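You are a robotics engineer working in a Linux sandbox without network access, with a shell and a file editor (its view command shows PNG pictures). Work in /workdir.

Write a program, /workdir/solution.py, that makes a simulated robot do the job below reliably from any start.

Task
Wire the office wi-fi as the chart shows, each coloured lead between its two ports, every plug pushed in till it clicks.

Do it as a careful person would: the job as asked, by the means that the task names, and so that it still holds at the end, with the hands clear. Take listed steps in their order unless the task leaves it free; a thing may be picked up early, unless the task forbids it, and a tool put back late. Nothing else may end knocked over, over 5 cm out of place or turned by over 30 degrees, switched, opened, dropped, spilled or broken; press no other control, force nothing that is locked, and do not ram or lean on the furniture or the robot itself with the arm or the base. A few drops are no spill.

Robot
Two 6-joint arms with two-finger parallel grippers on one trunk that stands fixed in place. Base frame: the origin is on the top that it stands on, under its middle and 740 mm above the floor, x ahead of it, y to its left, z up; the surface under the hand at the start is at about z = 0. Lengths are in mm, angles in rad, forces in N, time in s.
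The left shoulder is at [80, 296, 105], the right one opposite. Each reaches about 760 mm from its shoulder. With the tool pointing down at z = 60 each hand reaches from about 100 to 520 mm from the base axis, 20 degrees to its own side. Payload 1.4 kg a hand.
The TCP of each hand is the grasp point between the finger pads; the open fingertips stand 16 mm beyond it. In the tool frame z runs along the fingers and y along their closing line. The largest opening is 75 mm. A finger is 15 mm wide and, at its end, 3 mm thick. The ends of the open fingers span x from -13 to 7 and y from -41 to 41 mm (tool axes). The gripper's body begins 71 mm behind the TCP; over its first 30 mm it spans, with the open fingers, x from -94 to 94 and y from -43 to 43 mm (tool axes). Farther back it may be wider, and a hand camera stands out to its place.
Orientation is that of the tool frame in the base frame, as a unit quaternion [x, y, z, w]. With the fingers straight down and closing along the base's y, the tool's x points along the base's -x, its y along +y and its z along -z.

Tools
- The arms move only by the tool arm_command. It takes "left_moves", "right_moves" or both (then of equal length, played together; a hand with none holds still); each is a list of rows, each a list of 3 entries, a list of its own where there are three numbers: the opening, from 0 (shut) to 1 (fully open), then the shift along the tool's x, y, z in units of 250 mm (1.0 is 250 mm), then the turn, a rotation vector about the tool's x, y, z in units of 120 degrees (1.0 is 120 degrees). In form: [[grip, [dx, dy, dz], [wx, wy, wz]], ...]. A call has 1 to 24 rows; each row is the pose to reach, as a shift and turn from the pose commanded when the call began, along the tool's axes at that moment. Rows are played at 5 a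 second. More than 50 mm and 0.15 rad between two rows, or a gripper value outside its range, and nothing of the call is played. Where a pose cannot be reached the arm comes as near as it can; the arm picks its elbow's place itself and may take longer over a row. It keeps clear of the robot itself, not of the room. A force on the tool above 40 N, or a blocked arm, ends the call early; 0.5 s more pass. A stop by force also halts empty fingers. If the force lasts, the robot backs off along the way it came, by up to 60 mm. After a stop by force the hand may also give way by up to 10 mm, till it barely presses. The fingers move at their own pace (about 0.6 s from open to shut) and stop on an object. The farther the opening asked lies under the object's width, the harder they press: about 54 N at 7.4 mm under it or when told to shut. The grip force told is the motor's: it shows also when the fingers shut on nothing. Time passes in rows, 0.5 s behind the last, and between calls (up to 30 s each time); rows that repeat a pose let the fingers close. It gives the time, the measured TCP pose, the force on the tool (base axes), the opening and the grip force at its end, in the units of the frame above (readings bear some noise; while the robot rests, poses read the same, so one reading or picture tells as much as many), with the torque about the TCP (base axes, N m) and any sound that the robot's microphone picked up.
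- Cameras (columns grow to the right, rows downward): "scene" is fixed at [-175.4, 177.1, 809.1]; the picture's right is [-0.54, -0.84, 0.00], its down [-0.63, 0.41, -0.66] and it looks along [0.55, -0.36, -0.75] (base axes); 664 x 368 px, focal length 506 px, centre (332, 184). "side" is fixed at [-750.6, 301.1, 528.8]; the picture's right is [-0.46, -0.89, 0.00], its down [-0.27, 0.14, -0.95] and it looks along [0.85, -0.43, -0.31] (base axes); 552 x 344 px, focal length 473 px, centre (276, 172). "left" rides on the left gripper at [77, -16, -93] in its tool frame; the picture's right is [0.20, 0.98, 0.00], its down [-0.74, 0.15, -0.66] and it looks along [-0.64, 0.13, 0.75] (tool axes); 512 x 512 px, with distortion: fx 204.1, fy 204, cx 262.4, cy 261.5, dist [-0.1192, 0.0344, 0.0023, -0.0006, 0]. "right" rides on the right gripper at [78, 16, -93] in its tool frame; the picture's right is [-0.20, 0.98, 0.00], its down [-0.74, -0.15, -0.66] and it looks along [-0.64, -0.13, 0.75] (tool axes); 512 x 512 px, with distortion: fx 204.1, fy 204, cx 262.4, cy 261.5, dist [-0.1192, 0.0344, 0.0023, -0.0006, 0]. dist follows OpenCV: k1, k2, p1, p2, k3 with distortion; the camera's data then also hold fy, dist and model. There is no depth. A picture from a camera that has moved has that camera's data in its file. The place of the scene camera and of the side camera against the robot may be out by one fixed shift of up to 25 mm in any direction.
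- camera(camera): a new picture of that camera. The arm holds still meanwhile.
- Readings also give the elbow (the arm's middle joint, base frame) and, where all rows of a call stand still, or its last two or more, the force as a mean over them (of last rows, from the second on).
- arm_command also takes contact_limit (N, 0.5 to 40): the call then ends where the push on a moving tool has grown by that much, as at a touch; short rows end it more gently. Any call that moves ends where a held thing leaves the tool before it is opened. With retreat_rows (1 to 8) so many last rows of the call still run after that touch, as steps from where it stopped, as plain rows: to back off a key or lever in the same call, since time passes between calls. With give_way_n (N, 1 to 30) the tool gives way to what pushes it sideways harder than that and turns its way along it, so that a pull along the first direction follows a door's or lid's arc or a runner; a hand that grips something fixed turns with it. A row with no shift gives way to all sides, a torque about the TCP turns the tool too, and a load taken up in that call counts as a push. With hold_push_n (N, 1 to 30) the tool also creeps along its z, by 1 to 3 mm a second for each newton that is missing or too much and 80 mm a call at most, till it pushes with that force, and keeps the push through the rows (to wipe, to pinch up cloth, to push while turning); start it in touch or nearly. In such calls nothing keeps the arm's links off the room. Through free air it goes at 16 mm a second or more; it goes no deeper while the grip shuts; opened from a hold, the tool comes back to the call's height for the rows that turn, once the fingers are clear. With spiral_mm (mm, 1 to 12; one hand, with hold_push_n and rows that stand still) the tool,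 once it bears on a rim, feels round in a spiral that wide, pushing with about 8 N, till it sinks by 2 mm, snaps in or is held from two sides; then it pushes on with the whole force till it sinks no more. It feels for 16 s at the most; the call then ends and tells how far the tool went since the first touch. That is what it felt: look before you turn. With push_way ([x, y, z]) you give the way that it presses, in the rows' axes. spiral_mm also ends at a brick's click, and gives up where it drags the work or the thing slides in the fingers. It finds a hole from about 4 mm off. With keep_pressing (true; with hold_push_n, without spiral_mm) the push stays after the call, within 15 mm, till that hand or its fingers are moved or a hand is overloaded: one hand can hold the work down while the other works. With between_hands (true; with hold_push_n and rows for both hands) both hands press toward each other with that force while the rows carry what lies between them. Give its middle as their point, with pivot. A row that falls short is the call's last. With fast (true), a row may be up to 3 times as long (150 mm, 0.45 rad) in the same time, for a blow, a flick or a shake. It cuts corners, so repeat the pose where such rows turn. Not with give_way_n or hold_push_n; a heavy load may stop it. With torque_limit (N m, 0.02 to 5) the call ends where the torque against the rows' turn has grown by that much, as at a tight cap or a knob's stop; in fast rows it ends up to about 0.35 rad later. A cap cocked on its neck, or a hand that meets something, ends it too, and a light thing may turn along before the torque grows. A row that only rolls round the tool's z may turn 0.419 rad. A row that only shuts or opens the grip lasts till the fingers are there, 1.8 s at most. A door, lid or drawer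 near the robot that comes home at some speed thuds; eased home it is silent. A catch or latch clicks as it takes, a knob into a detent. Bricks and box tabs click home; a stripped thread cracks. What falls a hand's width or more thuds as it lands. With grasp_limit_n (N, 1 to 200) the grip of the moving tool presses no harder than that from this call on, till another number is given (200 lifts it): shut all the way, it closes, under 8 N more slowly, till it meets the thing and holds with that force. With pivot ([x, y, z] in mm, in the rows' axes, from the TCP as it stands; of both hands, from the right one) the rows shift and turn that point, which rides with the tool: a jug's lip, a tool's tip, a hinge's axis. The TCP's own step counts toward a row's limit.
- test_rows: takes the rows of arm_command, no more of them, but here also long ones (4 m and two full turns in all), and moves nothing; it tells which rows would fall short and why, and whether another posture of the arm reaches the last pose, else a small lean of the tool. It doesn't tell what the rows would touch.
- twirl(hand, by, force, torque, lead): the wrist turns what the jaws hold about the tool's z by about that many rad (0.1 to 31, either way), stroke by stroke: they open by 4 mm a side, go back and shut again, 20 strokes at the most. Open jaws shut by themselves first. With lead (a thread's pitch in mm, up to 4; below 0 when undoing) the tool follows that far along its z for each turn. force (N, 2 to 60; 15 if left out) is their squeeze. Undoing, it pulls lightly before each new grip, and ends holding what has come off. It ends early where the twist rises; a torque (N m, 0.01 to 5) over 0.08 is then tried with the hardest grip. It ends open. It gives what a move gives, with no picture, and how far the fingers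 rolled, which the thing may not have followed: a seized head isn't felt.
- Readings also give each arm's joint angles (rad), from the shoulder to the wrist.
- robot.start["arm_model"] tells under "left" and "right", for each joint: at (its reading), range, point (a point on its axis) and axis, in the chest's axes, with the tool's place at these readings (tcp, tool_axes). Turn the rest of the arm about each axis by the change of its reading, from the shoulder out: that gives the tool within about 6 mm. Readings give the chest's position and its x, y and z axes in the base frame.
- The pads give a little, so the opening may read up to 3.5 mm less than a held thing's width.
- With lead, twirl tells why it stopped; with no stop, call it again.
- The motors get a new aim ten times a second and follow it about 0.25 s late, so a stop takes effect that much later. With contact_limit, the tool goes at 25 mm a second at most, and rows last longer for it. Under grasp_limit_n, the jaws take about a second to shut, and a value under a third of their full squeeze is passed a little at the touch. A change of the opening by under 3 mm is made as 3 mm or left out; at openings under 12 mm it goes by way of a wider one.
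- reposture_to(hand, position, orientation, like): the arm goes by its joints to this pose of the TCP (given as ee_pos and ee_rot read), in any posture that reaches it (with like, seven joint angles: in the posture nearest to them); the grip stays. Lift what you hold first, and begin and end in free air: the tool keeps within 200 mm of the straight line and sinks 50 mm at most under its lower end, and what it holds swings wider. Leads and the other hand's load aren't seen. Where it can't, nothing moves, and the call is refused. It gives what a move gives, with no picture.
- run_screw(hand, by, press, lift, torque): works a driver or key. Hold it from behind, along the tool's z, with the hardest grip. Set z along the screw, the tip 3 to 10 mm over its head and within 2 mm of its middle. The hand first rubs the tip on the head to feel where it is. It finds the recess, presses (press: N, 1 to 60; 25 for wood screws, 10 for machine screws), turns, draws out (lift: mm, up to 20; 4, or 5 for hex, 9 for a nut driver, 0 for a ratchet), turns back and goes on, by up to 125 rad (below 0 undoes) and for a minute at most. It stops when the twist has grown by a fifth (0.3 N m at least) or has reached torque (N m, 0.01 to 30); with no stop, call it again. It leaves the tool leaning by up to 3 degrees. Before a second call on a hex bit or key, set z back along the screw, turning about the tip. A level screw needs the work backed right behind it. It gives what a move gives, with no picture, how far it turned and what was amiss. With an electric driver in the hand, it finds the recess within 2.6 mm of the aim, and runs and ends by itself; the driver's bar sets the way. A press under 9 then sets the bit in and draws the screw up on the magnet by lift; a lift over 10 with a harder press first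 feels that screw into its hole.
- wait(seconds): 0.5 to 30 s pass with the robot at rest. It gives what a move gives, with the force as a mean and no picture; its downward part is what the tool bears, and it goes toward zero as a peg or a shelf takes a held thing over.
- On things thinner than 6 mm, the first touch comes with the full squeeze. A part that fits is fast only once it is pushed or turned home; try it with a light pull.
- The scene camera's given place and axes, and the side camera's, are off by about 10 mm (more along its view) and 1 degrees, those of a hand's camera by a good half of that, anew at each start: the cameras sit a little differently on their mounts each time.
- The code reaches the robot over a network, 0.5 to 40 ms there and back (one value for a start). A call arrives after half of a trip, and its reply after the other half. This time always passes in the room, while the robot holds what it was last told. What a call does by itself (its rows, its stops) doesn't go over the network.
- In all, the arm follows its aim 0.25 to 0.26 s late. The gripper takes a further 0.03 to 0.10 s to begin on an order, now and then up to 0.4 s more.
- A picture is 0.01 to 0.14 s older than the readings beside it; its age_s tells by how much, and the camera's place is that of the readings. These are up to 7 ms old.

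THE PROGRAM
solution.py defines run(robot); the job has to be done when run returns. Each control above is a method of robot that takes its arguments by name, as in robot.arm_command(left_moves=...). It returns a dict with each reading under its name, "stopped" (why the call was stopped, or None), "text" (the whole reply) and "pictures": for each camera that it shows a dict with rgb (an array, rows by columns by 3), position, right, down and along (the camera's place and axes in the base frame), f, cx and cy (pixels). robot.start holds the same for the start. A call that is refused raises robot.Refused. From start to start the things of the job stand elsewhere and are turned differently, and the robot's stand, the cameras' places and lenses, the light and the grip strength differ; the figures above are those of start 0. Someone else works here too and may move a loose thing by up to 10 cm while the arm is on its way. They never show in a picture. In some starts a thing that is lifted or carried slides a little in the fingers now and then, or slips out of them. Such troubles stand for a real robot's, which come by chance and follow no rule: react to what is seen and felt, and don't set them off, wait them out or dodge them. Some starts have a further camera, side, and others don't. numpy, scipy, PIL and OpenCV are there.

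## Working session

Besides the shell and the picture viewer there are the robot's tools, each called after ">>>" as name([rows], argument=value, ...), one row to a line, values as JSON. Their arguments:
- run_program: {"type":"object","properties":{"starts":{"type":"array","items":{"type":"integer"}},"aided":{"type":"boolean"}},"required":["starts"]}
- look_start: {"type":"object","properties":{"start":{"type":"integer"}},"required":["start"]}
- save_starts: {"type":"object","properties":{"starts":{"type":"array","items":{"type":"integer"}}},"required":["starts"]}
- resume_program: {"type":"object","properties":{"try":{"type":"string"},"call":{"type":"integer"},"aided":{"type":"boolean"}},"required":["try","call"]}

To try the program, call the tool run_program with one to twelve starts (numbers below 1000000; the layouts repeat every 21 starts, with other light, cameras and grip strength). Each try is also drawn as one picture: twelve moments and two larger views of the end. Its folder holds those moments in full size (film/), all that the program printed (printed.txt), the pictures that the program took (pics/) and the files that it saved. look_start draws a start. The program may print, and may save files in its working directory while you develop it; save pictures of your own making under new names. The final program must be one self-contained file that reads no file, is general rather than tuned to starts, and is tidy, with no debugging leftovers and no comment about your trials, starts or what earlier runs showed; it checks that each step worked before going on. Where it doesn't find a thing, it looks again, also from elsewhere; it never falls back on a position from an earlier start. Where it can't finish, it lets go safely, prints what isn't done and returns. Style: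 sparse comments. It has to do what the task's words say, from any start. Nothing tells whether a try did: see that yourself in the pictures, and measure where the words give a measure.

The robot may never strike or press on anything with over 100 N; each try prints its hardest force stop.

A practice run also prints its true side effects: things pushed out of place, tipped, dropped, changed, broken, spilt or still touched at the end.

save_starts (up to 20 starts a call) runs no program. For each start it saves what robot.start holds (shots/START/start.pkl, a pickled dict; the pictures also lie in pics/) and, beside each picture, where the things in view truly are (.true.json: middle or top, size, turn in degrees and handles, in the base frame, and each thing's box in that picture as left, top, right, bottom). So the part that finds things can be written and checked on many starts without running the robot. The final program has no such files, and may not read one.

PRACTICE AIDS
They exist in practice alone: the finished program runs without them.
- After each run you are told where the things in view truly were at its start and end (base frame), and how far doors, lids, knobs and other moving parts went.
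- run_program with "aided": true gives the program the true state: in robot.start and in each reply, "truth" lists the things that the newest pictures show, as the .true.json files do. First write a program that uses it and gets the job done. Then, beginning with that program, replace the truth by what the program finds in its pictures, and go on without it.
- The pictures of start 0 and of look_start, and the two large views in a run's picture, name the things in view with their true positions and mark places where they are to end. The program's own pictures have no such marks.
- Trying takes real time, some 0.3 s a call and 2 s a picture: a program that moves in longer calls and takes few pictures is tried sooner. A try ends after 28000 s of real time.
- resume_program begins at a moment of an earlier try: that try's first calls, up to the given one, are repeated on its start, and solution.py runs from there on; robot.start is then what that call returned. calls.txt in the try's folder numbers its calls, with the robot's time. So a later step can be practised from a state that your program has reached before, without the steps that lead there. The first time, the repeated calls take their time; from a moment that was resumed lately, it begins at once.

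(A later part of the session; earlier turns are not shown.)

```bash
cd /workdir; wc -l src/*.py; ls runs | tail -30; cat tools/build.sh; cat tools/ed.py
```

```text
  132 src/a_geom.py
  124 src/b_cam.py
  160 src/c_row.py
  161 src/d_calib.py
  375 src/e_plug.py
  283 src/f_arm.py
  159 src/g_grip.py
  507 src/h_job.py
   17 src/y_probe.py
   39 src/z_dev.py
 1957 total
014_start1
014_start3
014_start4
014_start6
014_start7
015_start23
015_start26
015_start29
015_start30
015_start31
015_start32
015_start33
015_start34
015_start35
015_start36
015_start37
015_start38
016_start35
017_start42
017_start45
017_start46
017_start48
017_start49
017_start50
017_start51
017_start52
017_start53
017_start54
017_start58
017_start59
#!/bin/bash
# usage: build.sh [extra files...]  -> solution.py from src/[a-v]_*.py + extras
cd /workdir/src; cat [a-v]_*.py "$@" > ../solution.py; python -m py_compile ../solution.py && echo built $(wc -l < ../solution.py)
def edit(path, *pairs):
    p='/workdir/src/'+path; s=open(p).read()
    for a,b in zip(pairs[::2],pairs[1::2]):
        if isinstance(a,tuple):
            i=s.index(a[0]); j=s.index(a[1],i) if a[1] else len(s); s=s[:i]+b+s[j:]
        else:
            assert s.count(a)>=1,(path,a); s=s.replace(a,b)
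    open(p,'w').write(s)
```

```bash
cd /workdir; cat src/f_arm.py
```

```text
# ---------------------------------------------------------------- the arm

FULL_OPENING, VIEWING_OPENING = 75.0, 60.0
FULL_SQUEEZE, LIGHT_SQUEEZE = 200, 2


def pose_of(v):
    """The tool's pose for (x, y, z, yaw, lean, tilt); tilt rolls it about the level line that it leans along."""
    return heading(v[:3], v[3], 0, v[5]) @ heading((0, 0, 0), 0, 180.0 - v[4])


def numbers_of(T):
    closing = T[:3, 1]
    lean = np.degrees(np.arctan2(-T[2, 0], -T[2, 2]))
    return np.r_[T[:3, 3], np.degrees(np.arctan2(-closing[0], closing[1])), lean, np.degrees(np.arcsin(closing[2]))]


class Setback(Exception):
    """A step that didn't work out."""


class Arm:
    """Plays paths on the right arm, and keeps track of its command and of the play in its joints."""

    def __init__(self, robot):
        self.robot, self.chain, self.lens = robot, Chain(robot.start), Lens(robot.start['pictures']['right'])
        self.slack, self.opening = np.zeros(6), FULL_OPENING
        self.clicked = self.popped = False
        self.read(robot.start)
        self.aim = self.pose

    def read(self, reply):
        self.pose = frame(Rotation.from_quat(reply['right_ee_rot']).as_matrix(), reply['right_ee_pos'])
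        self.joints, self.width = list(reply['right_joint angles']), reply['right_width']
        self.q = np.array(self.joints)[self.chain.used]
        sounds = str(reply.get('heard', ''))
        self.clicked |= 'snap' in sounds or 'click' in sounds
        self.popped |= 'pop' in sounds

    def play(self, path, opening=None, since=0, **settings):
        """Moves through poses as the arm reads them, with the new opening from that row on; true if it got to the end."""
        openings = [self.opening if opening is None or k < since else opening for k in range(len(path))]
        for begin in range(0, len(path), 24):
            part = path[begin:begin + 24]
            steps = [log6(inv(self.aim) @ T) for T in part]
            rows = [[width / FULL_OPENING, (d[:3] / 250).tolist(), (d[3:] / np.radians(120)).tolist()]
                    for width, d in zip(openings[begin:], steps)]
            try:
                reply = self.robot.arm_command(right_moves=rows, **settings)
            except self.robot.Refused as refusal:
                raise Setback(f'a move was refused: {refusal}') from refusal
            before = self.q
            self.read(reply)
            arrived = not reply['stopped'] and 'out of reach' not in reply['text']
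            earlier = self.chain.ik(part[-3], self.q) if arrived and len(part) > 3 else None
            for q in [self.q] if earlier is None else [earlier, self.q]:
                self.slack = np.clip(self.slack + (q - before) / (2 * PLAY + 0.001), -1, 1)
                before = q
            self.aim, self.opening = part[-1], openings[begin + len(part) - 1 if arrived else begin]
            if not arrived:
                self.regain()
                return False
        return True

    def regain(self):
        """At first and after a stop the command isn't known exactly; this sets it to where the arm stands."""
        self.aim = self.pose
        try:
            self.read(self.robot.reposture_to(hand='right', position=self.aim[:3, 3].tolist(), like=self.joints,
                                              orientation=Rotation.from_matrix(self.aim[:3, :3]).as_quat().tolist()))
        except self.robot.Refused as refusal:
            note('REFUSED', refusal)  #D
            pass

    def rows(self, poses, step=40.0):
        """A path through these poses in steps that the arm takes."""
        path = [self.aim]
        for T in poses:
            start, d = path[-1], log6(inv(path[-1]) @ T)
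            n = int(np.ceil(max(norm(d[:3]) / step, norm(d[3:]) / 0.14, 1e-3)))
            path += [start @ se3(d * k / n) for k in range(1, n + 1)]
        return path[1:]

    def joint_line(self, a, b, step):
        marks = [self.chain.fk(a + (b - a) * u) for u in np.linspace(0, 1, 6)]
        steps = [log6(inv(A) @ B) for A, B in zip(marks, marks[1:])]
        n = int(np.ceil(5 * max(max(norm(d[:3]) / step, norm(d[3:]) / 0.135) for d in steps) - 0.01))
        return [a + (b - a) * k / n for k in range(1, n + 1)]

    def aimed_joints(self):
        q = self.chain.ik(self.aim, self.q)
        return self.q if q is None else q

    def picture(self):
        return View(self.lens, self.robot.camera(camera='right')['pictures']['right'], self.q, self.slack, self.width)


# Where the arm looks for the row of boxes: x, y, z, yaw and lean in the base frame.
SURVEY = [(445, -346, 150, 45, 35), (325, -311, 160, 20, 15), (304, -191, 130, 70, 35), (212, -184, 160, 45, 10), (184, -71, 140, 40, 35)]


def survey(arm):
    """Looks along the desk until the row of boxes is found; the calibration, or None."""
    def go(v):
        T = tool_pose(v[:3], *v[3:])
        q = arm.chain.ik(T, arm.chain.seed(T))
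        if q is not None:
            arm.play(arm.rows(map(arm.chain.fk, arm.joint_line(arm.aimed_joints(), q, 40)), 48))

    go((330, -300, 170, 10, 20))
    arm.regain()
    for change in ((0, 0, 0, 0, 0), (-25, -25, 0, 10, 5), (10, 10, 25, -12, 0)):
        views, mounts = [], []
        for v in SURVEY:
            go(np.add(v, change))
            views.append(arm.picture())
            mounts.append(inv(arm.pose) @ views[-1].read)
        nominal = mounts[0] @ se3(np.mean([log6(inv(mounts[0]) @ M) for M in mounts], 0))
        calibration = Calibration(arm.chain, arm.lens, nominal)
        if calibration.acquire(views):
            return calibration
        go((270, -240, 190, 40, 15))
    return None


# ---------------------------------------------------------------- moving over the desk

# Balls (x, y, z, radius) round the gripper's body, the wrist and the camera, in the tool frame.
HAND_BALLS = np.array([(x, y, -86, 17) for x in (-78, -42, -6) for y in (-28, 0, 28)]
                      + [(-44, 0, -125, 40), (-44, 0, -170, 40), (25, 10, -112, 18), (55, 14, -112, 18), (77, 16, -93, 19)], float)
FINGER_POINTS = np.array([(x, y, 16.5 - up) for up in np.arange(0, 79, 6.0) for thick in [min(3.2 + 0.323 * up, 25)]
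                          for x, y in [(x, thick) for x in np.linspace(-7 - 0.93 * up, 6 + up / 40, 2 + int(up / 7))]
                          + [(-7 - 0.93 * up, y) for y in np.arange(0, thick, 7)]])
# Upright cylinders (x, y, radius, top) in the base frame: the mast's foot and the arm's own.
POSTS = np.array([(0, 0, 50, 42), (0, 0, 40, 70), (0, 0, 27, 100), (-10, 0, 24, 140), (-30, 0, 28, 200), (60, -300, 64, 160)], float)
ANTENNAS, CHART_STAND = (140, 40, 0, 260, 100, 165), (-330, 110, 0, 330, 400, 340)
JOINT_GIVE = 1 / np.array([80, 80, 80, 10, 10, 10])
CENTRED = np.zeros(6)


class Hand:
    """Moves the hand in the desk frame, clear of what stands there."""

    def __init__(self, arm, calibration):
        self.arm, self.chain, self.calibration = arm, arm.chain, calibration
        self.blocks = [(x - half, 0, 0, x + half, depth, BOX_HEIGHT) for x, half, depth in BOXES] + [ANTENNAS, CHART_STAND]
        self.load, self.residue = np.zeros((0, 3)), np.zeros(3)

    @property
    def pose(self):
        return shift(*self.residue) @ self.calibration.correction(self.arm.q, self.arm.slack) @ self.arm.pose

    @property
    def base(self):
        return se3(self.calibration.theta) @ self.calibration.base

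    def azimuth(self, p):
        d = np.asarray(p)[..., :2] - apply(self.base, self.chain.points[0])[:2]
        return np.degrees(np.arctan2(d[..., 1], d[..., 0]))

    def place(self, q):
        return shift(*self.residue) @ self.calibration.correction(q, CENTRED) @ self.chain.fk(q)

    def solve(self, T, margin=0.05):
        """The joint angles that bring the tool to T, or None."""
        q = self.chain.seed(inv(self.base) @ T)
        for allowance in (0.15, 0.0):
            q = self.chain.ik(self.chain.fk(q) @ inv(self.place(q)) @ T, q)
            if q is None or self.chain.margin(q) < margin - allowance:
                return None
        return q

    def needed(self, T):
        q = self.solve(T, -0.02)
        if q is None:
            raise Setback('a pose is out of reach')
        return q

    def eased(self, T):
        """T, leaning further if the arm would be stretched too far."""
        return next((E for E in (T @ heading((0, 0, 0), 0, -lean) for lean in (0, 3, 6, 9)) if self.solve(E, 0.04) is not None), T)

    def post_clearance(self, T):
        P = apply(inv(self.base) @ T, HAND_BALLS[:, :3])[:, None]
        out = np.stack([norm(P[..., :2] - POSTS[:, :2], axis=2) - POSTS[:, 2], P[..., 2] - POSTS[:, 3]])
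        own = norm(apply(inv(self.base), T[:3, 3])[:2] - POSTS[-1, :2]) - 2 * POSTS[-1, 2]
        return min(own, (norm(np.maximum(out, 0), axis=0) + np.minimum(out.max(0), 0) - HAND_BALLS[:, 3:]).min())

    def clearance(self, T, opening):
        fingers = np.vstack([FINGER_POINTS * [1, side, 1] + [0, side * opening / 2, 0] for side in (-1, 1)] + [self.load])
        P = apply(T, np.vstack([HAND_BALLS[:, :3], fingers]))
        radius, blocks = np.r_[HAND_BALLS[:, 3], np.zeros(len(fingers))], np.array(self.blocks, float)
        out = np.maximum(blocks[:, :3] - P[:, None], P[:, None] - blocks[:, 3:])
        gaps = (norm(np.maximum(out, 0), axis=2) + np.minimum(out.max(2), 0)).min(1) - radius
        return min(gaps.min(), (P[:, 2] - radius)[radius > 0].min(), self.post_clearance(T))

    def fits(self, T, opening, room, margin=0.05):
        return self.clearance(T, opening) >= room and self.solve(T, margin) is not None

    def raised(self, q, height):
        T = self.place(q)
        if T[2, 3] > height - 2:
            return q
        up = self.solve(shift(0, 0, height - T[2, 3]) @ T, min(0.02, self.chain.margin(q) - 0.01))
        if up is not None:
            return up
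        M, points, axes = self.chain.links(q)
        return q + np.eye(6)[1] * (height - T[2, 3]) / np.cross(axes[1], M[:3, 3] - points[1])[2]

    def routes(self, start, goal, floor, step):
        middle = (self.place(start)[:3, 3] + self.place(goal)[:3, 3]) / 2
        for height in floor + np.array([0, 25, 55, 95]):
            a, b = self.raised(start, height), self.raised(goal, height)
            via = self.solve(tool_pose((np.clip(middle[0], -170, 170), -100, height + 5), 80, 25))
            for knots in [[a, b]] + [[a, via, b]] * (via is not None):
                across = [q for u, v in zip(knots, knots[1:]) for q in self.arm.joint_line(u, v, step)]
                if all(self.place(q)[2, 3] > floor - 12 for q in across):
                    yield self.arm.joint_line(start, a, 20) + across + self.arm.joint_line(b, goal, 20)

    def travel(self, T, opening=None, floor=70):
        """Goes to T, at least `floor` high on the way; the fingers close at its start or open at its end."""
        start, goal = self.arm.aimed_joints(), self.needed(T)
        width = self.arm.width if opening is None else min(opening, self.arm.width)

        def room(q):
            return self.clearance(self.place(q), width)

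        if room(goal) < 0:
            raise Setback('no room for the hand')
        wanted, step, tried = min(12, room(start), room(goal)) - 2, 25 if self.arm.opening == 0 else 40, []
        for path in self.routes(start, goal, floor, step):
            tried.append((min(map(room, path), default=wanted) - wanted, path))
            if tried[-1][0] >= 0:
                break
        spare, path = max(tried, key=first, default=(-99, None))
        note('  travel', numbers_of(T), 'routes', len(tried), 'wanted', round(wanted, 1), 'spare', round(spare, 1))  #D
        if spare < -6:
            raise Setback('no free way')
        self.residue = np.zeros(3)
        path = self.arm.rows(map(self.chain.fk, path or [goal]), 48)
        if opening is not None and opening > width + 2:
            arrived = self.arm.play(path + path[-1:], opening, len(path) - 1)
        else:
            arrived = self.arm.play(path, opening)
        if not arrived:
            raise Setback('the arm was stopped on its way')
        if norm(self.arm.pose[:3, 3] - self.arm.aim[:3, 3]) > 7:  #D
            note('  OFF', log6(inv(self.arm.aim) @ self.arm.pose))  #D

    def move(self, *poses, step=12.0, opening=None):
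        """Goes through the poses in straight lines."""
        if not self.arm.play(self.arm.rows([self.chain.fk(self.needed(T)) for T in poses], step), opening):
            raise Setback('the arm was stopped')

    def reach(self, T, *before):
        """Goes to T and makes up for what the joints' friction holds back; how far off it stays."""
        self.move(*before, T, step=8)
        extra = np.zeros(3)
        for _ in range(2):
            miss = self.pose[:3, 3] - T[:3, 3]
            if not 1.3 < norm(miss) < 7:
                break
            extra = np.clip(extra - miss, -4, 4)
            self.move(shift(*extra) @ T)
        return norm(self.pose[:3, 3] - T[:3, 3])

    def grip(self, opening, squeeze=FULL_SQUEEZE):
        self.arm.play([self.arm.aim] * 2, opening, grasp_limit_n=squeeze)

    def pushing(self, T, point, force):
        """The command that keeps the tool at T while it pushes with this force at that point."""
        q = self.needed(T)
        M, points, axes = self.chain.links(q)
        back = M @ inv(T)
        torque = np.cross(axes, apply(back, point) - points) @ (back[:3, :3] @ force) / 1000
        theta = self.calibration.theta
        return self.chain.fk(q + torque * (JOINT_GIVE + theta[SAG]) + theta[SLACK] * np.tanh(torque / 0.2))

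    def look(self, bodies):
        view = self.arm.picture()
        self.calibration.add(view, bodies)
        self.residue = self.residue + 0.8 * (view.tool[:3, 3] - self.pose[:3, 3])
        return view
```

```bash
cd /workdir; cat src/g_grip.py
```

```text
# ---------------------------------------------------------------- choosing grips and places

TIP_HEIGHT = 1.7
HOVER, LEAVING = shift(0, 0, 32), shift(-8, 0, 30)
PORT_LEANS, LEAST_LEAN = (33, 38, 29, 41), 21
# A laid plug lines up with so much of its cord, but for a share of the twist that it was given.
LEG, KEPT_TWIST = 160.0, 0.35


def seat(port, tilt=0.0):
    """The pose of a plug that is home in this port."""
    return heading((PORTS[port][0], -HALF_BODY, PORT_Z), 90, 0, tilt)


class Grip:
    """A way to take a lying plug, `station` along it or its cord; with a direct one it goes straight to its port."""

    def __init__(self, station=-2, lean=0, turn=0, tilt=0, opening=24, aside=0, direct=False, place=None):
        self.station, self.lean, self.turn, self.tilt, self.opening, self.aside, self.direct = station, lean, turn, tilt, opening, aside, direct
        self.on_cord = place is not None
        self.place = place if self.on_cord else shift(station, 0, 0)
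        self.bearing = station, lean, turn, tilt

    @property
    def pose(self):
        """The tool in the plug's frame, with its lowest fingertip just over the desk."""
        G, depth = pose_of((0, 0, 0, self.turn, self.lean, self.tilt)), 2.6 if self.on_cord else LYING_Z - TIP_HEIGHT
        tips = apply(G, np.vstack([finger(side, self.opening)[4:6] for side in (-1, 1)]))
        return self.place @ shift(-tips[:, 0].mean(), self.aside - tips[:, 1].mean(), -tips[:, 2].min() - depth) @ G

    def at(self, P):
        T = P @ self.pose
        tips = apply(T, np.vstack([finger(side, self.opening)[4:6] for side in (-1, 1)]))
        return shift(0, 0, max((not self.on_cord) * (TIP_HEIGHT - 0.5) - tips[:, 2].min(), 0)) @ T

    def rolled(self, tilt):
        return Grip(self.station, self.lean, self.turn, tilt, 22 + abs(self.turn) / 2.2, 0, self.direct)

    def held(self, P, T):
        """The tool in the frame of a plug that lay at P, once the pads have turned it square and drawn it to their middle."""
        A = P @ self.place
        y = T[:3, 1] * np.sign(T[:3, 1] @ A[:3, 1])
        z = np.cross(A[:3, 0], y) / norm(np.cross(A[:3, 0], y))
        point = np.r_[A[:2, 3], max(A[2, 3], (not self.on_cord) * (LYING_Z + 4.5 * abs(y[2])))]
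        return self.place @ inv(frame(np.c_[np.cross(y, z), y, z], point + y * (y @ (T[:3, 3] - point)))) @ T

    def footprint(self):
        """Points of the desk, in the plug's frame, that the fingers come down on or sweep over."""
        x, y = np.meshgrid(np.arange(-9, 9.1, 1.5), np.arange(-self.opening / 2 - 4, self.opening / 2 + 4.1, 1.0))
        points = apply(heading((0, self.aside, 0), self.turn), np.c_[x.ravel(), y.ravel(), 0 * x.ravel()])
        return apply(self.place, points[np.abs(points[:, 1]) > (5.5 if self.on_cord else 3)])


def plan_seat(hand, port, G):
    """The room left to the hand, and the plug's seat; a round plug is rolled to keep the hand off the mast."""
    options = []
    for tilt in (0, 15, 25, 35, 45) if PORTS[port][4] else (0,):
        S = seat(port, tilt)
        poses = [S @ G, S @ shift(-32, 0, 0) @ G, hand.eased(S @ LEAVING @ G)]
        joints = [hand.solve(T, 0.03) for T in poses]
        if all(q is not None for q in joints):
            options.append((min(10, 40 * (joints[0][2] - 0.6), *map(hand.post_clearance, poses)), S))
    return max(options, key=first, default=(-np.inf, None))


def port_leans(hand, port):
    """The leans of a grip with which the hand gets to this port."""
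    rooms = [plan_seat(hand, port, Grip(lean=lean).pose)[0] for lean in PORT_LEANS]
    return [lean for lean, room in zip(PORT_LEANS, rooms) if room >= max(rooms) - 3][:3]


def grip_options(leans, cord):
    """Grips with their cost: the square one on the body first, then those that only serve to lay the plug elsewhere."""
    jaws = [(28, 0, 0.0), (22, 0, 0.04), (22, 2, 0.08), (22, -2, 0.08), (18.5, 0, 0.12)]
    options = [(cost + abs(turn) / 80 + 0.02 * k + abs(tilt) / 40, Grip(-2, lean, turn, tilt, opening + abs(turn) / 2.2, aside, True))
               for k, lean in enumerate(leans) for turn in range(-24, 25, 8) for tilt in (0, -10, 10) for opening, aside, cost in jaws]
    stations = [(0, 0.4, jaws, None), (19, 0.55, jaws, None), (-20, 0.6, jaws + [(15, 0, 0.15)], None)]
    stations += [(station, 0.62 - station / 400, [(22, 0, 0.0), (14, 0, 0.06)], place) for station, place in cord.items()]
    for station, effort, openings, place in stations:
        for turn, lean in ((180, -15), (180, 0), (180, 20), (0, 0), (0, -15), (0, 20), (0, 35)):
            options += [(effort + cost + abs(lean) / 800 + abs(tilt) / 60, Grip(station, lean, turn, tilt, opening, aside, place=place))
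                        for tilt in (0, -10, 10, -20, 20) for opening, aside, cost in openings
                        if opening * abs(tilt) < (400 if place is None else 150)]
    return options


def choose_grip(hand, surround, P, options, penalty):
    """The cheapest grip that is in reach, with its cost; what lies where the fingers go adds to that."""
    P, steep, crowding, costs, reachable = lying(P), abs(P[2, 0]) > 0.2, {}, [], {}
    for cost, grip in options:
        key = grip.station, grip.turn % 180, grip.opening, grip.aside
        if key not in crowding:
            crowding[key] = surround.crowding(apply(P, grip.footprint()))
        costs.append((cost + crowding[key] + 0.7 * (steep and grip.direct) + penalty(grip), grip))
    for cost, grip in sorted(costs, key=first):
        T = P @ grip.pose
        if reachable.get(grip.bearing, True) and min(hand.clearance(T, grip.opening), hand.clearance(HOVER @ T, grip.opening)) > 3:
            reachable[grip.bearing] = hand.solve(T) is not None and hand.solve(HOVER @ T, 0.03) is not None
            if reachable[grip.bearing]:
                return cost, grip
    return np.inf, None


def choose_spot(hand, surround, P, G, lean, extra):
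    """A free place to lay a held plug so that a direct grip reaches it once its cord has sprung back."""
    x, y, taken = surround.x, surround.y, np.nan_to_num(surround.map, nan=0.1)
    local = apply(inv(lying(P)), np.dstack([x, y, 0 * x]))
    taken[(local[..., 0] > -90) & (local[..., 0] < 30) & (np.abs(local[..., 1]) < 10)] = 0
    taken[(y > -32) | (y < -300) | (np.abs(x - 30) > 330)] = 1
    taken = cv2.GaussianBlur(taken, (0, 0), 9 / surround.RES)

    def covered(middles, yaws):
        ahead = np.c_[np.cos(np.radians(yaws)), np.sin(np.radians(yaws))]
        return sum(w * surround.at(taken, middles + ahead * d) for d, w in ((26, 0.7), (12, 1), (0, 1.5), (-15, 1))), ahead

    dx, dy, twist = (a.ravel() for a in np.meshgrid(np.arange(-150, 151, 15), np.arange(-150, 151, 15), np.arange(-75, 76, 15)))
    spots = P[:2, 3] + np.c_[dx, dy]
    leg = spots - apply(lying(P), (-LEG, 0, 0))[:2]
    along, stretch, azimuth = np.degrees(np.arctan2(leg[:, 1], leg[:, 0])), norm(leg, axis=1) - LEG, hand.azimuth(spots)
    laid, rests = along + twist, along + KEPT_TWIST * twist
    crowding, ahead = covered(spots, laid)
    ends = spots + 0.4 * np.c_[ahead[:, 1], -ahead[:, 0]] * (laid - rests)[:, None]
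    swing = wrap(rests - azimuth)
    costs = (crowding + 2 * covered(ends, rests)[0] + np.hypot(dx, dy) / 400 + np.maximum(-stretch, 0) / 80
             + np.abs(twist) / 400 + np.maximum(np.abs(swing) - 85, 0) / 30 + extra(spots))
    costs[np.abs(wrap(laid - azimuth + numbers_of(G)[3])) > 150] = np.inf
    direct = Grip(lean=lean).pose
    for k in np.argsort(costs)[:600]:
        Q = heading((*spots[k], LYING_Z), laid[k])
        later = heading((*ends[k], LYING_Z), azimuth[k] + np.clip(swing[k], -90, 90)) @ direct
        if (np.isfinite(costs[k]) and hand.fits(Q @ G, 26, 8) and hand.fits(HOVER @ Q @ G, 26, 8, 0.03)
                and hand.fits(later, 28, 8) and hand.fits(HOVER @ later, 28, 8)):
            note('  spot', spots[k], 'yaw', round(laid[k]), 'swing', round(swing[k]), 'rests', round(rests[k]), 'cost', round(costs[k], 2))  #D
            return Q
    return None


def viewpoints(hand, spot, earlier=None):
    """Poses from which the camera looks down on a spot, best first; if there is an earlier view, from another side."""
    azimuth, options = hand.azimuth(spot), []
    for yaw, lean, z in product(azimuth + np.arange(-90, 91, 15), (0, 10, 20, 32, 42), (75, 95, 120)):
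        T = tool_pose((0, 0, z), yaw, lean)
        eye, axes = apply(T, hand.calibration.mount[:3, 3]), heading((0, 0, 0), yaw)[:3, :3]
        for ahead, aside in product((lean + 8, lean + 22), (-15, 15)):
            ray = axes @ [np.tan(np.radians(ahead)), np.tan(np.radians(aside)), -1]
            place = np.r_[spot - eye[2] * ray[:2], eye[2]]
            cost = eye[2] * norm(ray) / 110 + abs(ahead - 20) / 80 + abs(wrap(yaw - 90)) / 200 + abs(wrap(yaw - azimuth)) / 250
            cost += 0.5 * (lean > 40)
            cost += np.clip(place[1] + 15, 0, 40) / 20
            if earlier is None:
                cost += (lean + 22 - ahead) / 40
            else:
                other = np.r_[spot, 0] - earlier.C[:3, 3]
                parallax = ray / norm(ray) - other / norm(other)
                cost += 2 * max(0.45 - abs(parallax[0]), 0) + 3 * max(0.45 - norm(parallax), 0) + norm(place - earlier.C[:3, 3]) / 600
            options.append((cost, shift(*(place - eye)) @ T))
    return (T for _, T in sorted(options, key=first) if hand.fits(T, VIEWING_OPENING, 12, 0.075))
```

```bash
cd /workdir; sed -n 1,270p src/h_job.py
```

```text
# ---------------------------------------------------------------- plugging in

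# Where the tip feels for the socket in turn: sideways and upward from where it is thought to be.
SEARCH = [(0, 0), (0, 0), (0, -2), (0, 2), (-1.8, 0), (1.8, 0), (0, 4), (0, -4), (-3.2, 0), (3.2, 0)]
# The pushes that follow one another till the plug clicks: force, and its swing sideways and nose down in degrees.
PUSHES = [(24, (0, 0)), (26, (0, 3.5)), (26, (0, -3.5)), (27, (3, 0)), (27, (-3, 0)), (28, (0, 7)), (28, (0, -7))]


def circles(n, r0, r1):
    a = np.arange(n) * np.pi / 3
    return np.linspace(r0, r1, n)[:, None] * np.c_[np.cos(a), np.sin(a)]


class Insertion:
    """Brings a held plug home in a port. Depths count from the box's face to the plug's tip."""

    def __init__(self, hand, colour, S, G):
        self.hand, self.arm, self.S, self.G, self.tip = hand, hand.arm, S, G, SHAPES[colour].tip
        # As the arm pushes, the tip creeps down and, on the far side, outward.
        self.mouth = apply(S, (HALF_BODY, 0, 0)) + [-1.1 * (S[0, 3] > 0), 0, 0.6]
        self.home, self.trim = self.tip - HALF_BODY, np.zeros(3)
        self.arm.clicked = False

    def tool(self, depth, offset=(0, 0), swing=(0, 0)):
        tip = heading(self.mouth + [offset[0], depth, offset[1]], swing[0], 0, -swing[1])
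        return tip @ frame(self.S[:3, :3]) @ shift(-self.tip, 0, 0) @ self.G

    def command(self, depth, force, offset=(0, 0), swing=(0, 0)):
        point = self.mouth + [0, depth, 0]
        return shift(*self.trim) @ self.hand.pushing(self.tool(depth, offset, swing), point, np.array([0, force, 0.0]))

    @property
    def depth(self):
        return apply(self.hand.pose @ inv(self.G), (self.tip, 0, 0))[1]

    def play(self, commands, step):
        self.arm.play(self.arm.rows(commands, step))
        note('      tip', apply(self.hand.pose @ inv(self.G), (self.tip, 0, 0)) - self.mouth, 'ang', Rotation.from_matrix((inv(self.S) @ self.hand.pose @ inv(self.G))[:3, :3]).as_euler('ZYX', degrees=True), 'trim', self.trim)  #D
        if self.arm.width < 8:
            raise Setback('the plug slipped out')

    def stand_off(self):
        """Stops just before the socket; shrinking circles centre the joints in their friction, and the sag is trimmed out."""
        for _ in range(2):
            self.play([self.command(-6, 0, c) for c in circles(13, 3, 0)], 10)
            sag = self.arm.aim[:3, 3] - self.arm.pose[:3, 3]
            if norm(sag) > 6:
                return
            change, self.trim = norm(sag - self.trim), sag
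            if change < 2.5:
                return

    def feel(self, offset):
        """Circles on the face with a light push, then pushes on; true if the tip went in."""
        path = [self.command(0, 1.5, offset + c) for c in circles(15, 2.8, 0.5)]
        path += [self.command(depth, force, offset) for depth, force in ((2, 2.5), (4, 4), (6, 7), (7, 10), (7, 10), (7, 5), (7, 0.5), (7, 0.3))]
        self.play(path, 45)
        return self.depth > 2.4

    def press(self):
        """Firm pushes till the plug clicks; they end early if its tip turns out not to be in the socket."""
        for k, (force, swing) in enumerate(PUSHES):
            if self.arm.clicked or self.depth < (2.4 if k < 2 else 4):
                break
            forces = np.r_[np.linspace(2, force, 6), force, np.linspace(force, 0.5, 6)[1:], 0.3]
            self.play([self.command(self.home - 2, f, swing=swing) for f in forces], 48)
            note('  pressed', force, swing)  #D
        return self.arm.clicked

    def back_out(self):
        """Draws the plug out; false if it holds."""
        for force in (2, 6, 11):
            depth = self.depth
            pull = [self.command(depth - 2, -force, swing=c) for c in circles(7, 2, 0)] if depth > 2 else []
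            self.play(pull + [self.command(min(depth, 2) - 10, 0)] * 2, 30)
            if self.depth < 0:
                return True
        return False


# ---------------------------------------------------------------- the job

SWEEP = [np.array([x, y]) for x in (-260, -120, 20, 160, 300) for y in (-70, -210)]
# The lead, and how many of its plugs are left loose.
ORDER = [('red', 1), ('yellow', 1), ('yellow', 0), ('red', 0), ('green', 1), ('blue', 1), ('blue', 0), ('green', 0)]
# A twisted cord keeps its plug rolled on the desk; the fingers then try these tilts.
ROLLS = (28, -28, 48, -48)
ROUNDS, TRIES = 3, 5
# A plug that is home stands out by no more than this; one that has clicked is doubted only beyond the wider gap.
HOME_GAP, WIDEST_GAP = 2, 4


class Pick:
    """A loose plug at P, with its grip and its port; G is the tool's pose in the plug's frame once it is held."""

    def __init__(self, colour, port, P, grip, surround):
        self.colour, self.port, self.P, self.grip, self.surround, self.G = colour, port, P, grip, surround, None
        self.cornerwise = False

    @property
    def crowded(self):
        return self.grip.on_cord or self.surround.crowding(apply(lying(self.P), self.grip.footprint())) > 0.3


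class Job:
    def __init__(self, arm, calibration):
        self.arm, self.hand = arm, Hand(arm, calibration)
        self.fixed_blocks = list(self.hand.blocks)
        self.seated, self.fresh, self.held, self.surplus = {}, list(calibration.views), None, False
        self.seats = {port: seat(port) for port in PORTS}
        self.spots = {colour: [] for colour in CHART}
        self.failures = {colour: [] for colour in CHART}
        self.random = np.random.default_rng(0)
        for colour in CHART:
            for _, P in sorted((found for view in self.fresh for found in find_plugs(view, colour)), key=first):
                if all(norm(P[:2, 3] - spot) > 15 for spot in self.spots[colour]):
                    self.spots[colour].append(P[:2, 3])
        note('spots', self.spots)  #D
        self.things_moved()

    def things_moved(self):
        for view in self.fresh:
            view.forget()
        self.fresh = []

    def set_seated(self, port, colour):
        self.seated.pop(port, None)
        if colour is not None:
            self.seated[port] = colour
        xs = [PORTS[name][0] for name in self.seated]
        self.hand.blocks = self.fixed_blocks + [(x - 9, -42, 0, x + 9, 0, PORT_Z + 8) for x in xs]

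    def open_ports(self, colour):
        return [port for port in CHART[colour] if port not in self.seated]

    def hold(self, pick, G=None):
        self.held, self.hand.load = pick, np.zeros((0, 3))
        if pick is not None:
            pick.G = G
            ends = np.linspace(BOOT_END, SHAPES[pick.colour].tip, 6)
            self.hand.load = apply(inv(G), np.vstack([cuboid(a, b, 6, 5) for a, b in ends.reshape(-1, 2)]))

    def look(self):
        plugs = [(colour, self.seats[port]) for port, colour in self.seated.items()]
        if self.held:
            plugs.append((self.held.colour, self.hand.pose @ inv(self.held.G)))
        view = self.hand.look([body for colour, P in plugs for body in outline_bodies(colour, P)])
        keep(view, self)  #D
        self.fresh.append(view)
        if len(self.fresh) > 4:
            self.fresh.pop(0).forget()
        return view

    def look_at(self, spot, earlier=None):
        for T in islice(viewpoints(self.hand, spot, earlier), 0, 24, 8):
            try:
                self.hand.travel(T, VIEWING_OPENING)
                return self.look()
            except Setback as setback:  #D
                note('  viewpoint:', setback)  #D
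            except Setback:
                continue
        return None

    def locate(self, colour):
        """The lead's loose plugs, and the pictures from close above that show them."""
        def meeting(spots):
            return np.mean([spot for spot in spots[:2] if norm(spot - spots[0]) < 90], 0)

        known, middle = self.spots[colour], np.array([np.mean([PORTS[port][0] for port in CHART[colour]]), -100])
        queue = [meeting(known)] + [spot for spot in known[1:] if norm(spot - known[0]) >= 90] if known else []
        for spot in queue + sorted(SWEEP, key=lambda spot: norm(spot - middle)):
            views = [self.look_at(spot)]
            sightings = [P for _, P in find_plugs(views[0], colour)] if views[0] else []
            note('  found', colour, 'near', spot, [np.r_[P[:3, 3], yaw_of(P)] for P in sightings])  #D
            if not sightings:
                continue
            there = meeting([P[:2, 3] for P in sightings])
            for _ in range(1 if norm(there - spot) < 45 else 2):
                view = self.look_at(there, views[-1])
                if view:
                    views.append(view)
                    sightings = [P for _, P in find_plugs(view, colour)] + sightings
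            plugs = confirm_plugs(views[-2:], colour, sightings)
            if plugs:
                self.spots[colour] = [P[:2, 3] for P in plugs] + [s for s in known if norm(s - there) > 120][:1]
                return plugs, views[-2:]
        raise Setback('no loose plug found')

    def choose(self, colour):
        """Which plug to take, and how. The far port comes first; plugs that lie side by side keep their sides."""
        (plugs, views), ports = self.locate(colour), self.open_ports(colour)
        self.surplus = len(plugs) > len(ports)
        if len(plugs) == len(ports) == 2:
            leftward = plugs[0][:2, 1] + plugs[1][:2, 1]
            plugs.sort(key=lambda P: (P[:2, 3] @ leftward) * np.sign(PORTS[ports[0]][0]))
        leans, failures, picks = port_leans(self.hand, ports[0]), self.failures[colour], []
        for k, P in enumerate(plugs):
            tried = [pick.grip for pick in failures if norm(pick.P[:2, 3] - P[:2, 3]) < 15]

            def penalty(grip, tried=tried):
                alike = sum((abs(other.station - grip.station) < 10) + (other.bearing == grip.bearing) for other in tried)
                return 0.25 * alike + 0.03 * min(len(failures), 4) * self.random.random()

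            cord = follow_cord(views, colour, P)
            surround = Surround(views, colour, P)
            cost, grip = choose_grip(self.hand, surround, P, grip_options(leans, cord), penalty)
            note('  option', P[:3, 3], round(yaw_of(P)), ports[0], round(float(cost), 2), 'cord', len(cord), grip and (grip.direct, grip.bearing, round(grip.opening), grip.aside))  #D
            picks.append((cost + 0.2 * k, Pick(colour, ports[0], P, grip, surround)))
        pick = min(picks, key=first)[1]
        if pick.grip is None:
            raise Setback('the plug lies out of reach')
        return pick

    def look_again(self, pick):
        """Checks and refines the plug's place from just over it."""
        grip, view = pick.grip, self.look()
        if grip.on_cord:
            pick.P = lying(pick.P)
            strip = apply(pick.P @ grip.place, [[(x, y, 0) for x in range(-6, 7, 3)] for y in range(-6, 7)])
            if np.nan_to_num(view.values(tint(view, pick.colour), strip), nan=0.5).mean(1).max() < 0.4:
                raise Setback('the cord is not where it was seen')
            return
        seen, doubts = refit(self.fresh[-3:], pick.colour, pick.P)
        yaw, pitch, _ = Rotation.from_matrix(seen[:3, :3]).as_euler('ZYX', degrees=True)
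        note('  refit', seen[:3, 3], Rotation.from_matrix(seen[:3, :3]).as_euler('ZYX', degrees=True), 'doubt', doubts)  #D
        if doubts[-1] > 0.36 or norm(seen[:2, 3] - pick.P[:2, 3]) > 9:
            raise Setback('the plug is not where it was seen')
        flat = abs(pitch) < 4 and seen[2, 3] < LYING_Z + 1.5
        pick.P = lying(seen) if flat else heading(seen[:3, 3], yaw, np.clip(pitch, -12, 12))

    def shut_on(self, pick, T):
        """Lowers the fingers to T and shuts them; by how much they stay wider than on the plug alone."""
        if self.hand.reach(T, shift(0, 0, 18) @ T) > 7:
            raise Setback('the fingers met something on their way down')
        self.hand.grip(0)
        note('  gripped', numbers_of(pick.grip.held(pick.P, self.hand.pose)), 'asked', numbers_of(pick.grip.pose), 'width', self.arm.width)  #D
        if self.arm.width < 1.0:
            raise Setback('the fingers shut on nothing')
        spare = self.arm.width + 1.2 - (3.3 if pick.grip.on_cord else 2 * SHAPES[pick.colour].half_width)
        if spare > 1.5 and pick.crowded:
            raise Setback('something else is between the fingers')
        return spare

    def take(self, pick):
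        """Takes hold of the plug; true if it sits in the fingers as a port needs it."""
        hand = self.hand
        hand.travel(HOVER @ lying(pick.P) @ pick.grip.pose, pick.grip.opening, 55)
        self.look_again(pick)
        poses = [T for T in map(pick.grip.at, (pick.P, lying(pick.P))) if hand.fits(T, pick.grip.opening, 0, 0.0)]
        if not poses:
            raise Setback('no room for the hand at the plug')
        spare = self.shut_on(pick, poses[0])
        pick.cornerwise = SHAPES[pick.colour].barrel and 3.5 < spare < 5.5
        for grip in map(pick.grip.rolled, ROLLS):
            T = grip.at(lying(pick.P))
            if not grip.direct or abs(spare) < 0.9 or pick.cornerwise:
                break
            if hand.fits(T, grip.opening, 2) and hand.fits(HOVER @ T, grip.opening, 2, 0.03):
                hand.grip(grip.opening)
                hand.move(shift(0, 0, 18) @ hand.pose)
                pick.grip = grip
                spare = self.shut_on(pick, T)
        self.hold(pick, pick.grip.held(pick.P, hand.pose))
        self.look()  #D
        square = pick.grip.direct and (abs(spare) < 0.9 or pick.cornerwise)
        if pick.crowded and not square:
            hand.grip(0, LIGHT_SQUEEZE)
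```

```bash
cd /workdir; sed -n 271,510p src/h_job.py; cat src/z_dev.py
```

```text
        return square

    def draw_clear(self, pick):
        """Draws the plug back along its cord till nothing is over it."""
        hand, width = self.hand, self.arm.width
        for back in (0, 15, 30, 50, 75):
            T = shift(*(-back * (lying(pick.P) @ pick.grip.place)[:3, 0] + [0, 0, 4])) @ hand.pose
            if all(hand.clearance(shift(0, 0, up) @ T, width) > 0 for up in (0, 12, 24, 36, 48)) and hand.solve(T) is not None:
                if back:
                    hand.move(T)
                break
        if pick.grip.on_cord:
            hand.load = np.zeros((0, 3))

    def lay_down(self, pick, least):
        """Lays the held plug on a free place, at least so far from where it was taken."""
        hand, ports, origin = self.hand, CHART[pick.colour], pick.P[:2, 3]
        goal = np.array([PORTS[pick.port][0], -110])
        anchors = [np.array([PORTS[port][0], -50]) for port in ports if port in self.seated]
        span = abs(PORTS[ports[0]][0] - PORTS[ports[1]][0]) + 70

        def extra(spots):
            costs = norm(spots - goal, axis=1) / 700 + 0.1 * min(len(self.failures[pick.colour]), 4) * self.random.random(len(spots))
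            for other in self.spots[pick.colour]:
                costs += np.maximum(1 - norm(spots - other, axis=1) / 50, 0)
            for anchor in anchors:
                costs[norm(spots - anchor, axis=1) > max(span, norm(origin - anchor))] = np.inf
            return np.where(norm(spots - origin, axis=1) < least, np.inf, costs)

        Q = choose_spot(hand, pick.surround, pick.P, pick.G, port_leans(hand, pick.port)[0], extra)
        if Q is None:
            raise Setback('no free place for the plug')
        hand.travel(shift(0, 0, 15) @ Q @ pick.G, floor=45)
        hand.reach(shift(0, 0, 0.5) @ Q @ pick.G)
        self.spots[pick.colour].insert(0, Q[:2, 3])
        self.let_go(HOVER @ Q @ pick.G)

    def let_go(self, away):
        self.hand.grip(self.arm.width + 11 if self.arm.opening == 0 else self.arm.opening)
        self.hold(None)
        self.things_moved()
        self.hand.move(away)

    def check_hold(self, insertion):
        """Takes in how the plug has slid in the fingers; false if the hand then has no room at the port."""
        pick, view = self.held, self.look()
        G = inv(held_slip(view, pick.colour, view.tool @ inv(pick.G))) @ pick.G
        fits = numbers_of(G)[4] > LEAST_LEAN and self.hand.solve(insertion.S @ G, 0.0) is not None
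        self.hold(pick, G)
        if fits:
            moved, insertion.G = norm(log6(inv(G) @ insertion.G) * [1, 1, 1, 30, 30, 30]), G
            if moved > 2.5:
                insertion.stand_off()
        return fits

    def plug_in(self, pick):
        S = plan_seat(self.hand, pick.port, pick.G)[1]
        if S is None:
            raise Setback('the port is out of reach')
        insertion = Insertion(self.hand, pick.colour, S, pick.G)
        self.hand.travel(insertion.tool(-22))
        self.seats[pick.port], entries = S, 0
        for k, offset in enumerate(SEARCH):
            insertion.stand_off()
            if k in (0, 2, 6) and not pick.cornerwise and not self.check_hold(insertion):
                break
            if insertion.feel(np.array(offset)):
                note('  captured', pick.colour, pick.port, 'try', k)  #D
                entries += 1
                if insertion.press() or insertion.depth >= 4 or entries == 3:
                    break
        self.finish(insertion, pick)

    def finish(self, insertion, pick):
        """Leaves a plug that has clicked, or that holds against a pull; else it is drawn out."""
        if not self.arm.clicked and insertion.back_out():
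            raise Setback('the plug did not go home')
        note('  SEATED', pick.colour, pick.port, self.arm.clicked)  #D
        self.look()  #D
        self.set_seated(pick.port, pick.colour)
        self.let_go(self.hand.eased(insertion.S @ LEAVING @ insertion.G))

    def push_home(self, colour, port, out):
        """Takes a plug that sticks halfway in its port, and presses it in."""
        hand, S = self.hand, self.seats[port]
        grip = Grip(lean=port_leans(hand, port)[0])
        T = S @ shift(-out, 0, 0) @ grip.pose
        hand.travel(hand.eased(S @ shift(-out, 0, 0) @ LEAVING @ grip.pose), grip.opening)
        hand.reach(T)
        hand.grip(0)
        self.hold(Pick(colour, port, heading((S[0, 3], -90, LYING_Z), 90), grip, None), grip.pose)
        insertion = Insertion(hand, colour, S, grip.pose)
        insertion.press()
        self.finish(insertion, self.held)

    def gaps(self, colour, port):
        """How far the plug stands out from its port, in the last picture and then in new ones."""
        spot, view = np.array([PORTS[port][0], -10]), self.fresh[-1] if self.fresh else None
        for k in range(4):
            if k:
                view = self.look_at(spot + [20, 0], view)
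            if view and len(view.points) and norm(view.C[:2, 3] - spot) < (175 if k else 125) and view.C[2, 3] > 80:
                view.hidden = view.hand
                gap = standing_out(view, colour, self.seats[port])
                if gap is not None:
                    yield gap

    def inspect(self, ports):
        """Looks whether the plugs in these ports are home, and sees to those that aren't."""
        self.arm.popped = self.surplus = False
        for port in sorted(ports, key=lambda name: PORTS[name][0]):
            colour = next(c for c in CHART if port in CHART[c])
            gaps, allowed = self.gaps(colour, port), WIDEST_GAP if port in self.seated else HOME_GAP
            gap = next(gaps, None)
            if gap is not None and gap > allowed and port in self.seated:
                gap = min(gap, next(gaps, gap))
            note('  INSPECT', port, gap, port in self.seated)  #D
            if gap is not None:
                self.set_seated(port, colour if gap <= allowed else None)
                if allowed < gap < np.inf:
                    self.attempt(self.push_home, colour, port, gap)

    def recover(self):
        """Puts down what the fingers hold, and lifts the hand."""
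        hand, pick = self.hand, self.held
        if pick and self.arm.width > 1.0 and hand.pose[2, 3] > 30:
            if pick.surround:
                try:
                    return self.lay_down(pick, 0)
                except Setback:
                    pass
            hand.travel(shift(0, 0, 1) @ lying(pick.P) @ pick.G, floor=45)
            self.spots[pick.colour].insert(0, pick.P[:2, 3])
        elif pick:
            self.spots[pick.colour].insert(0, (hand.pose @ inv(pick.G))[:2, 3])
        return self.let_go(hand.place(hand.raised(self.arm.aimed_joints(), 60)))

    def attempt(self, action, *arguments):
        """Runs an action; after a setback the hand ends empty and false is returned."""
        try:
            action(*arguments)
            return True
        except Setback as setback:
            print(f'Setback: {setback}.')
            note('SETBACK', setback)  #D
        try:
            self.recover()
        except Setback as setback:
            print(f'Setback in putting down: {setback}.')
            note('SETBACK in recovery', setback)  #D
            self.hand.grip(max(self.arm.opening, self.arm.width + 8))
            self.hold(None)
        return False

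    def handle(self, pick):
        square = self.take(pick)
        self.spots[pick.colour] = [spot for spot in self.spots[pick.colour] if norm(spot - pick.P[:2, 3]) > 12]
        self.draw_clear(pick)
        if square:
            self.plug_in(pick)
        else:
            self.lay_down(pick, 30)

    def step(self, colour):
        """Plugs in one plug of the lead, or lays one ready for that."""
        pick = self.choose(colour)
        if not self.attempt(self.handle, pick):
            self.failures[colour].append(pick)
        pick.surround = None

    def draw_off(self, colour, view):
        """Pinches a cord that lies against the mast's foot, lightly enough for it to slide, and draws it away."""
        hand, foot = self.hand, self.hand.base[:3, 3]
        views = [v for v in (view, self.look_at(foot[:2] + (110, 20), view)) if v]
        P = way_out(views, colour, foot)
        if P is None:
            raise Setback('the cord was not found at the mast')
        surround = Surround(views, colour, P)
        pinches = [option for option in grip_options([], follow_cord(views, colour, P)) if option[1].on_cord]
        grip = choose_grip(hand, surround, P, pinches, lambda _: 0.05 * self.random.random())[1]
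        if grip is None:
            raise Setback('the cord lies out of reach')
        note('  pinch', P[:3, 3], yaw_of(P), grip.bearing, (P @ grip.place)[:3, 3])  #D
        self.take(Pick(colour, None, P, grip, surround))
        self.hold(None)
        T = shift(80, 0, 0) @ hand.pose
        hand.move(shift(0, 0, 8) @ hand.pose, shift(0, 0, 8) @ T, shift(0, 0, 2) @ T, step=8)
        self.let_go(HOVER @ T)

    def clear_mast(self):
        """No lead is to be left lying against the robot."""
        foot = self.hand.base[:3, 3]
        for _ in range(TRIES):
            self.hand.travel(tool_pose((foot[0] + 110, foot[1] + 55, 85), 165, 0), VIEWING_OPENING)
            view = self.look()
            colour = next((colour for colour in CHART if lies_against(view, colour, foot, POSTS[0, 2])), None)
            if colour is None:
                return
            self.attempt(self.draw_off, colour, view)
        print('A lead still lies against the mast.')

    def work(self):
        for _ in range(ROUNDS):
            for colour, left in ORDER:
                for _ in range(TRIES):
                    if len(self.open_ports(colour)) <= left:
                        break
                    note('STEP', colour)  #D
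                    found = self.attempt(self.step, colour)
                    if self.arm.popped or self.surplus:
                        self.inspect(list(self.seated))
                    if not found:
                        self.inspect(self.open_ports(colour))
                        break
            self.attempt(self.clear_mast)
            self.inspect(PORTS)
            if len(self.seated) == len(PORTS) and not self.arm.popped:
                break

    def park(self):
        self.hand.travel(tool_pose((20, -140, 150), 70, 15), FULL_OPENING)


def run(robot):
    robot = Spy(robot)  #D
    arm = Arm(robot)
    calibration = survey(arm)
    if calibration is None:
        print('Not done: the router was not found; no lead is plugged in.')
        return
    [keep(view, None) for view in calibration.views]  #D
    job = Job(arm, calibration)
    guarded(job)  #D
    #F job.work()
    #F job.attempt(job.park)
    missing = [port for port in PORTS if port not in job.seated]
    print('Not done: no plug is home in ' + ', '.join(missing) + '.' if missing else 'All four leads are plugged in.')
import pickle, time, os
np.set_printoptions(suppress=True, precision=2, linewidth=250)
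LOG, KEPT, NOTES = [], [], open('notes.txt', 'w')
def note(*a):
    print(f'[{len(LOG)}]', *a, file=NOTES, flush=True)
def keep(view, job):
    d = {k: v for k, v in vars(view).items() if k not in ('lens', 'grey', 'maps', 'hand', 'hidden', 'rgb')}
    d['png'] = cv2.imencode('.png', view.rgb.astype(np.uint8))[1]; d['call'] = len(LOG)
    if job:
        d['hidden'] = np.packbits(view.hidden); d['held'] = job.held and (job.held.colour, job.held.G); d['mount'] = job.hand.calibration.mount; d['seated'] = dict(job.seated)
        d['base'] = job.hand.base; d['truth'] = LOG[-1][2].get('truth')
        note('    view', len(KEPT), 'marks', len(view.points), 'tool', numbers_of(view.tool), 'res', job.hand.residue)
    KEPT.append(d)
def save(job):
    cal = job.hand.calibration
    pickle.dump((LOG, cal.__dict__ | {'views': None, 'chain': cal.chain.__dict__, 'lens': None, 'decals': None}, KEPT, None), open('log.pkl', 'wb'))
    note('cpu', time.process_time())
class Spy:
    def __init__(s, robot):
        s.robot, s.start, s.Refused = robot, robot.start, robot.Refused
    def __getattr__(s, name):
        def call(**kw):
            r = getattr(s.robot, name)(**kw)
            LOG.append((name, kw, {k: r[k] for k in r if k != 'pictures'}))
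            if name != 'camera':
                extra = [l[:150] for l in r['text'].split('\n') if l and not l.startswith(('left_', 'right_', 'chest', 'clock', 'right joints', 'left joints', 'stops so far'))]
                note('       ', name[:3], len(kw.get('right_moves', [])), 't', r.get('clock'), 'w', r.get('right_width'), *extra)
            return r
        return call
def guarded(job):
    try:
        job.work()
        job.attempt(job.park)
    except Exception:
        import traceback
        note('CRASH', traceback.format_exc())
        raise
    finally:
        save(job)
```

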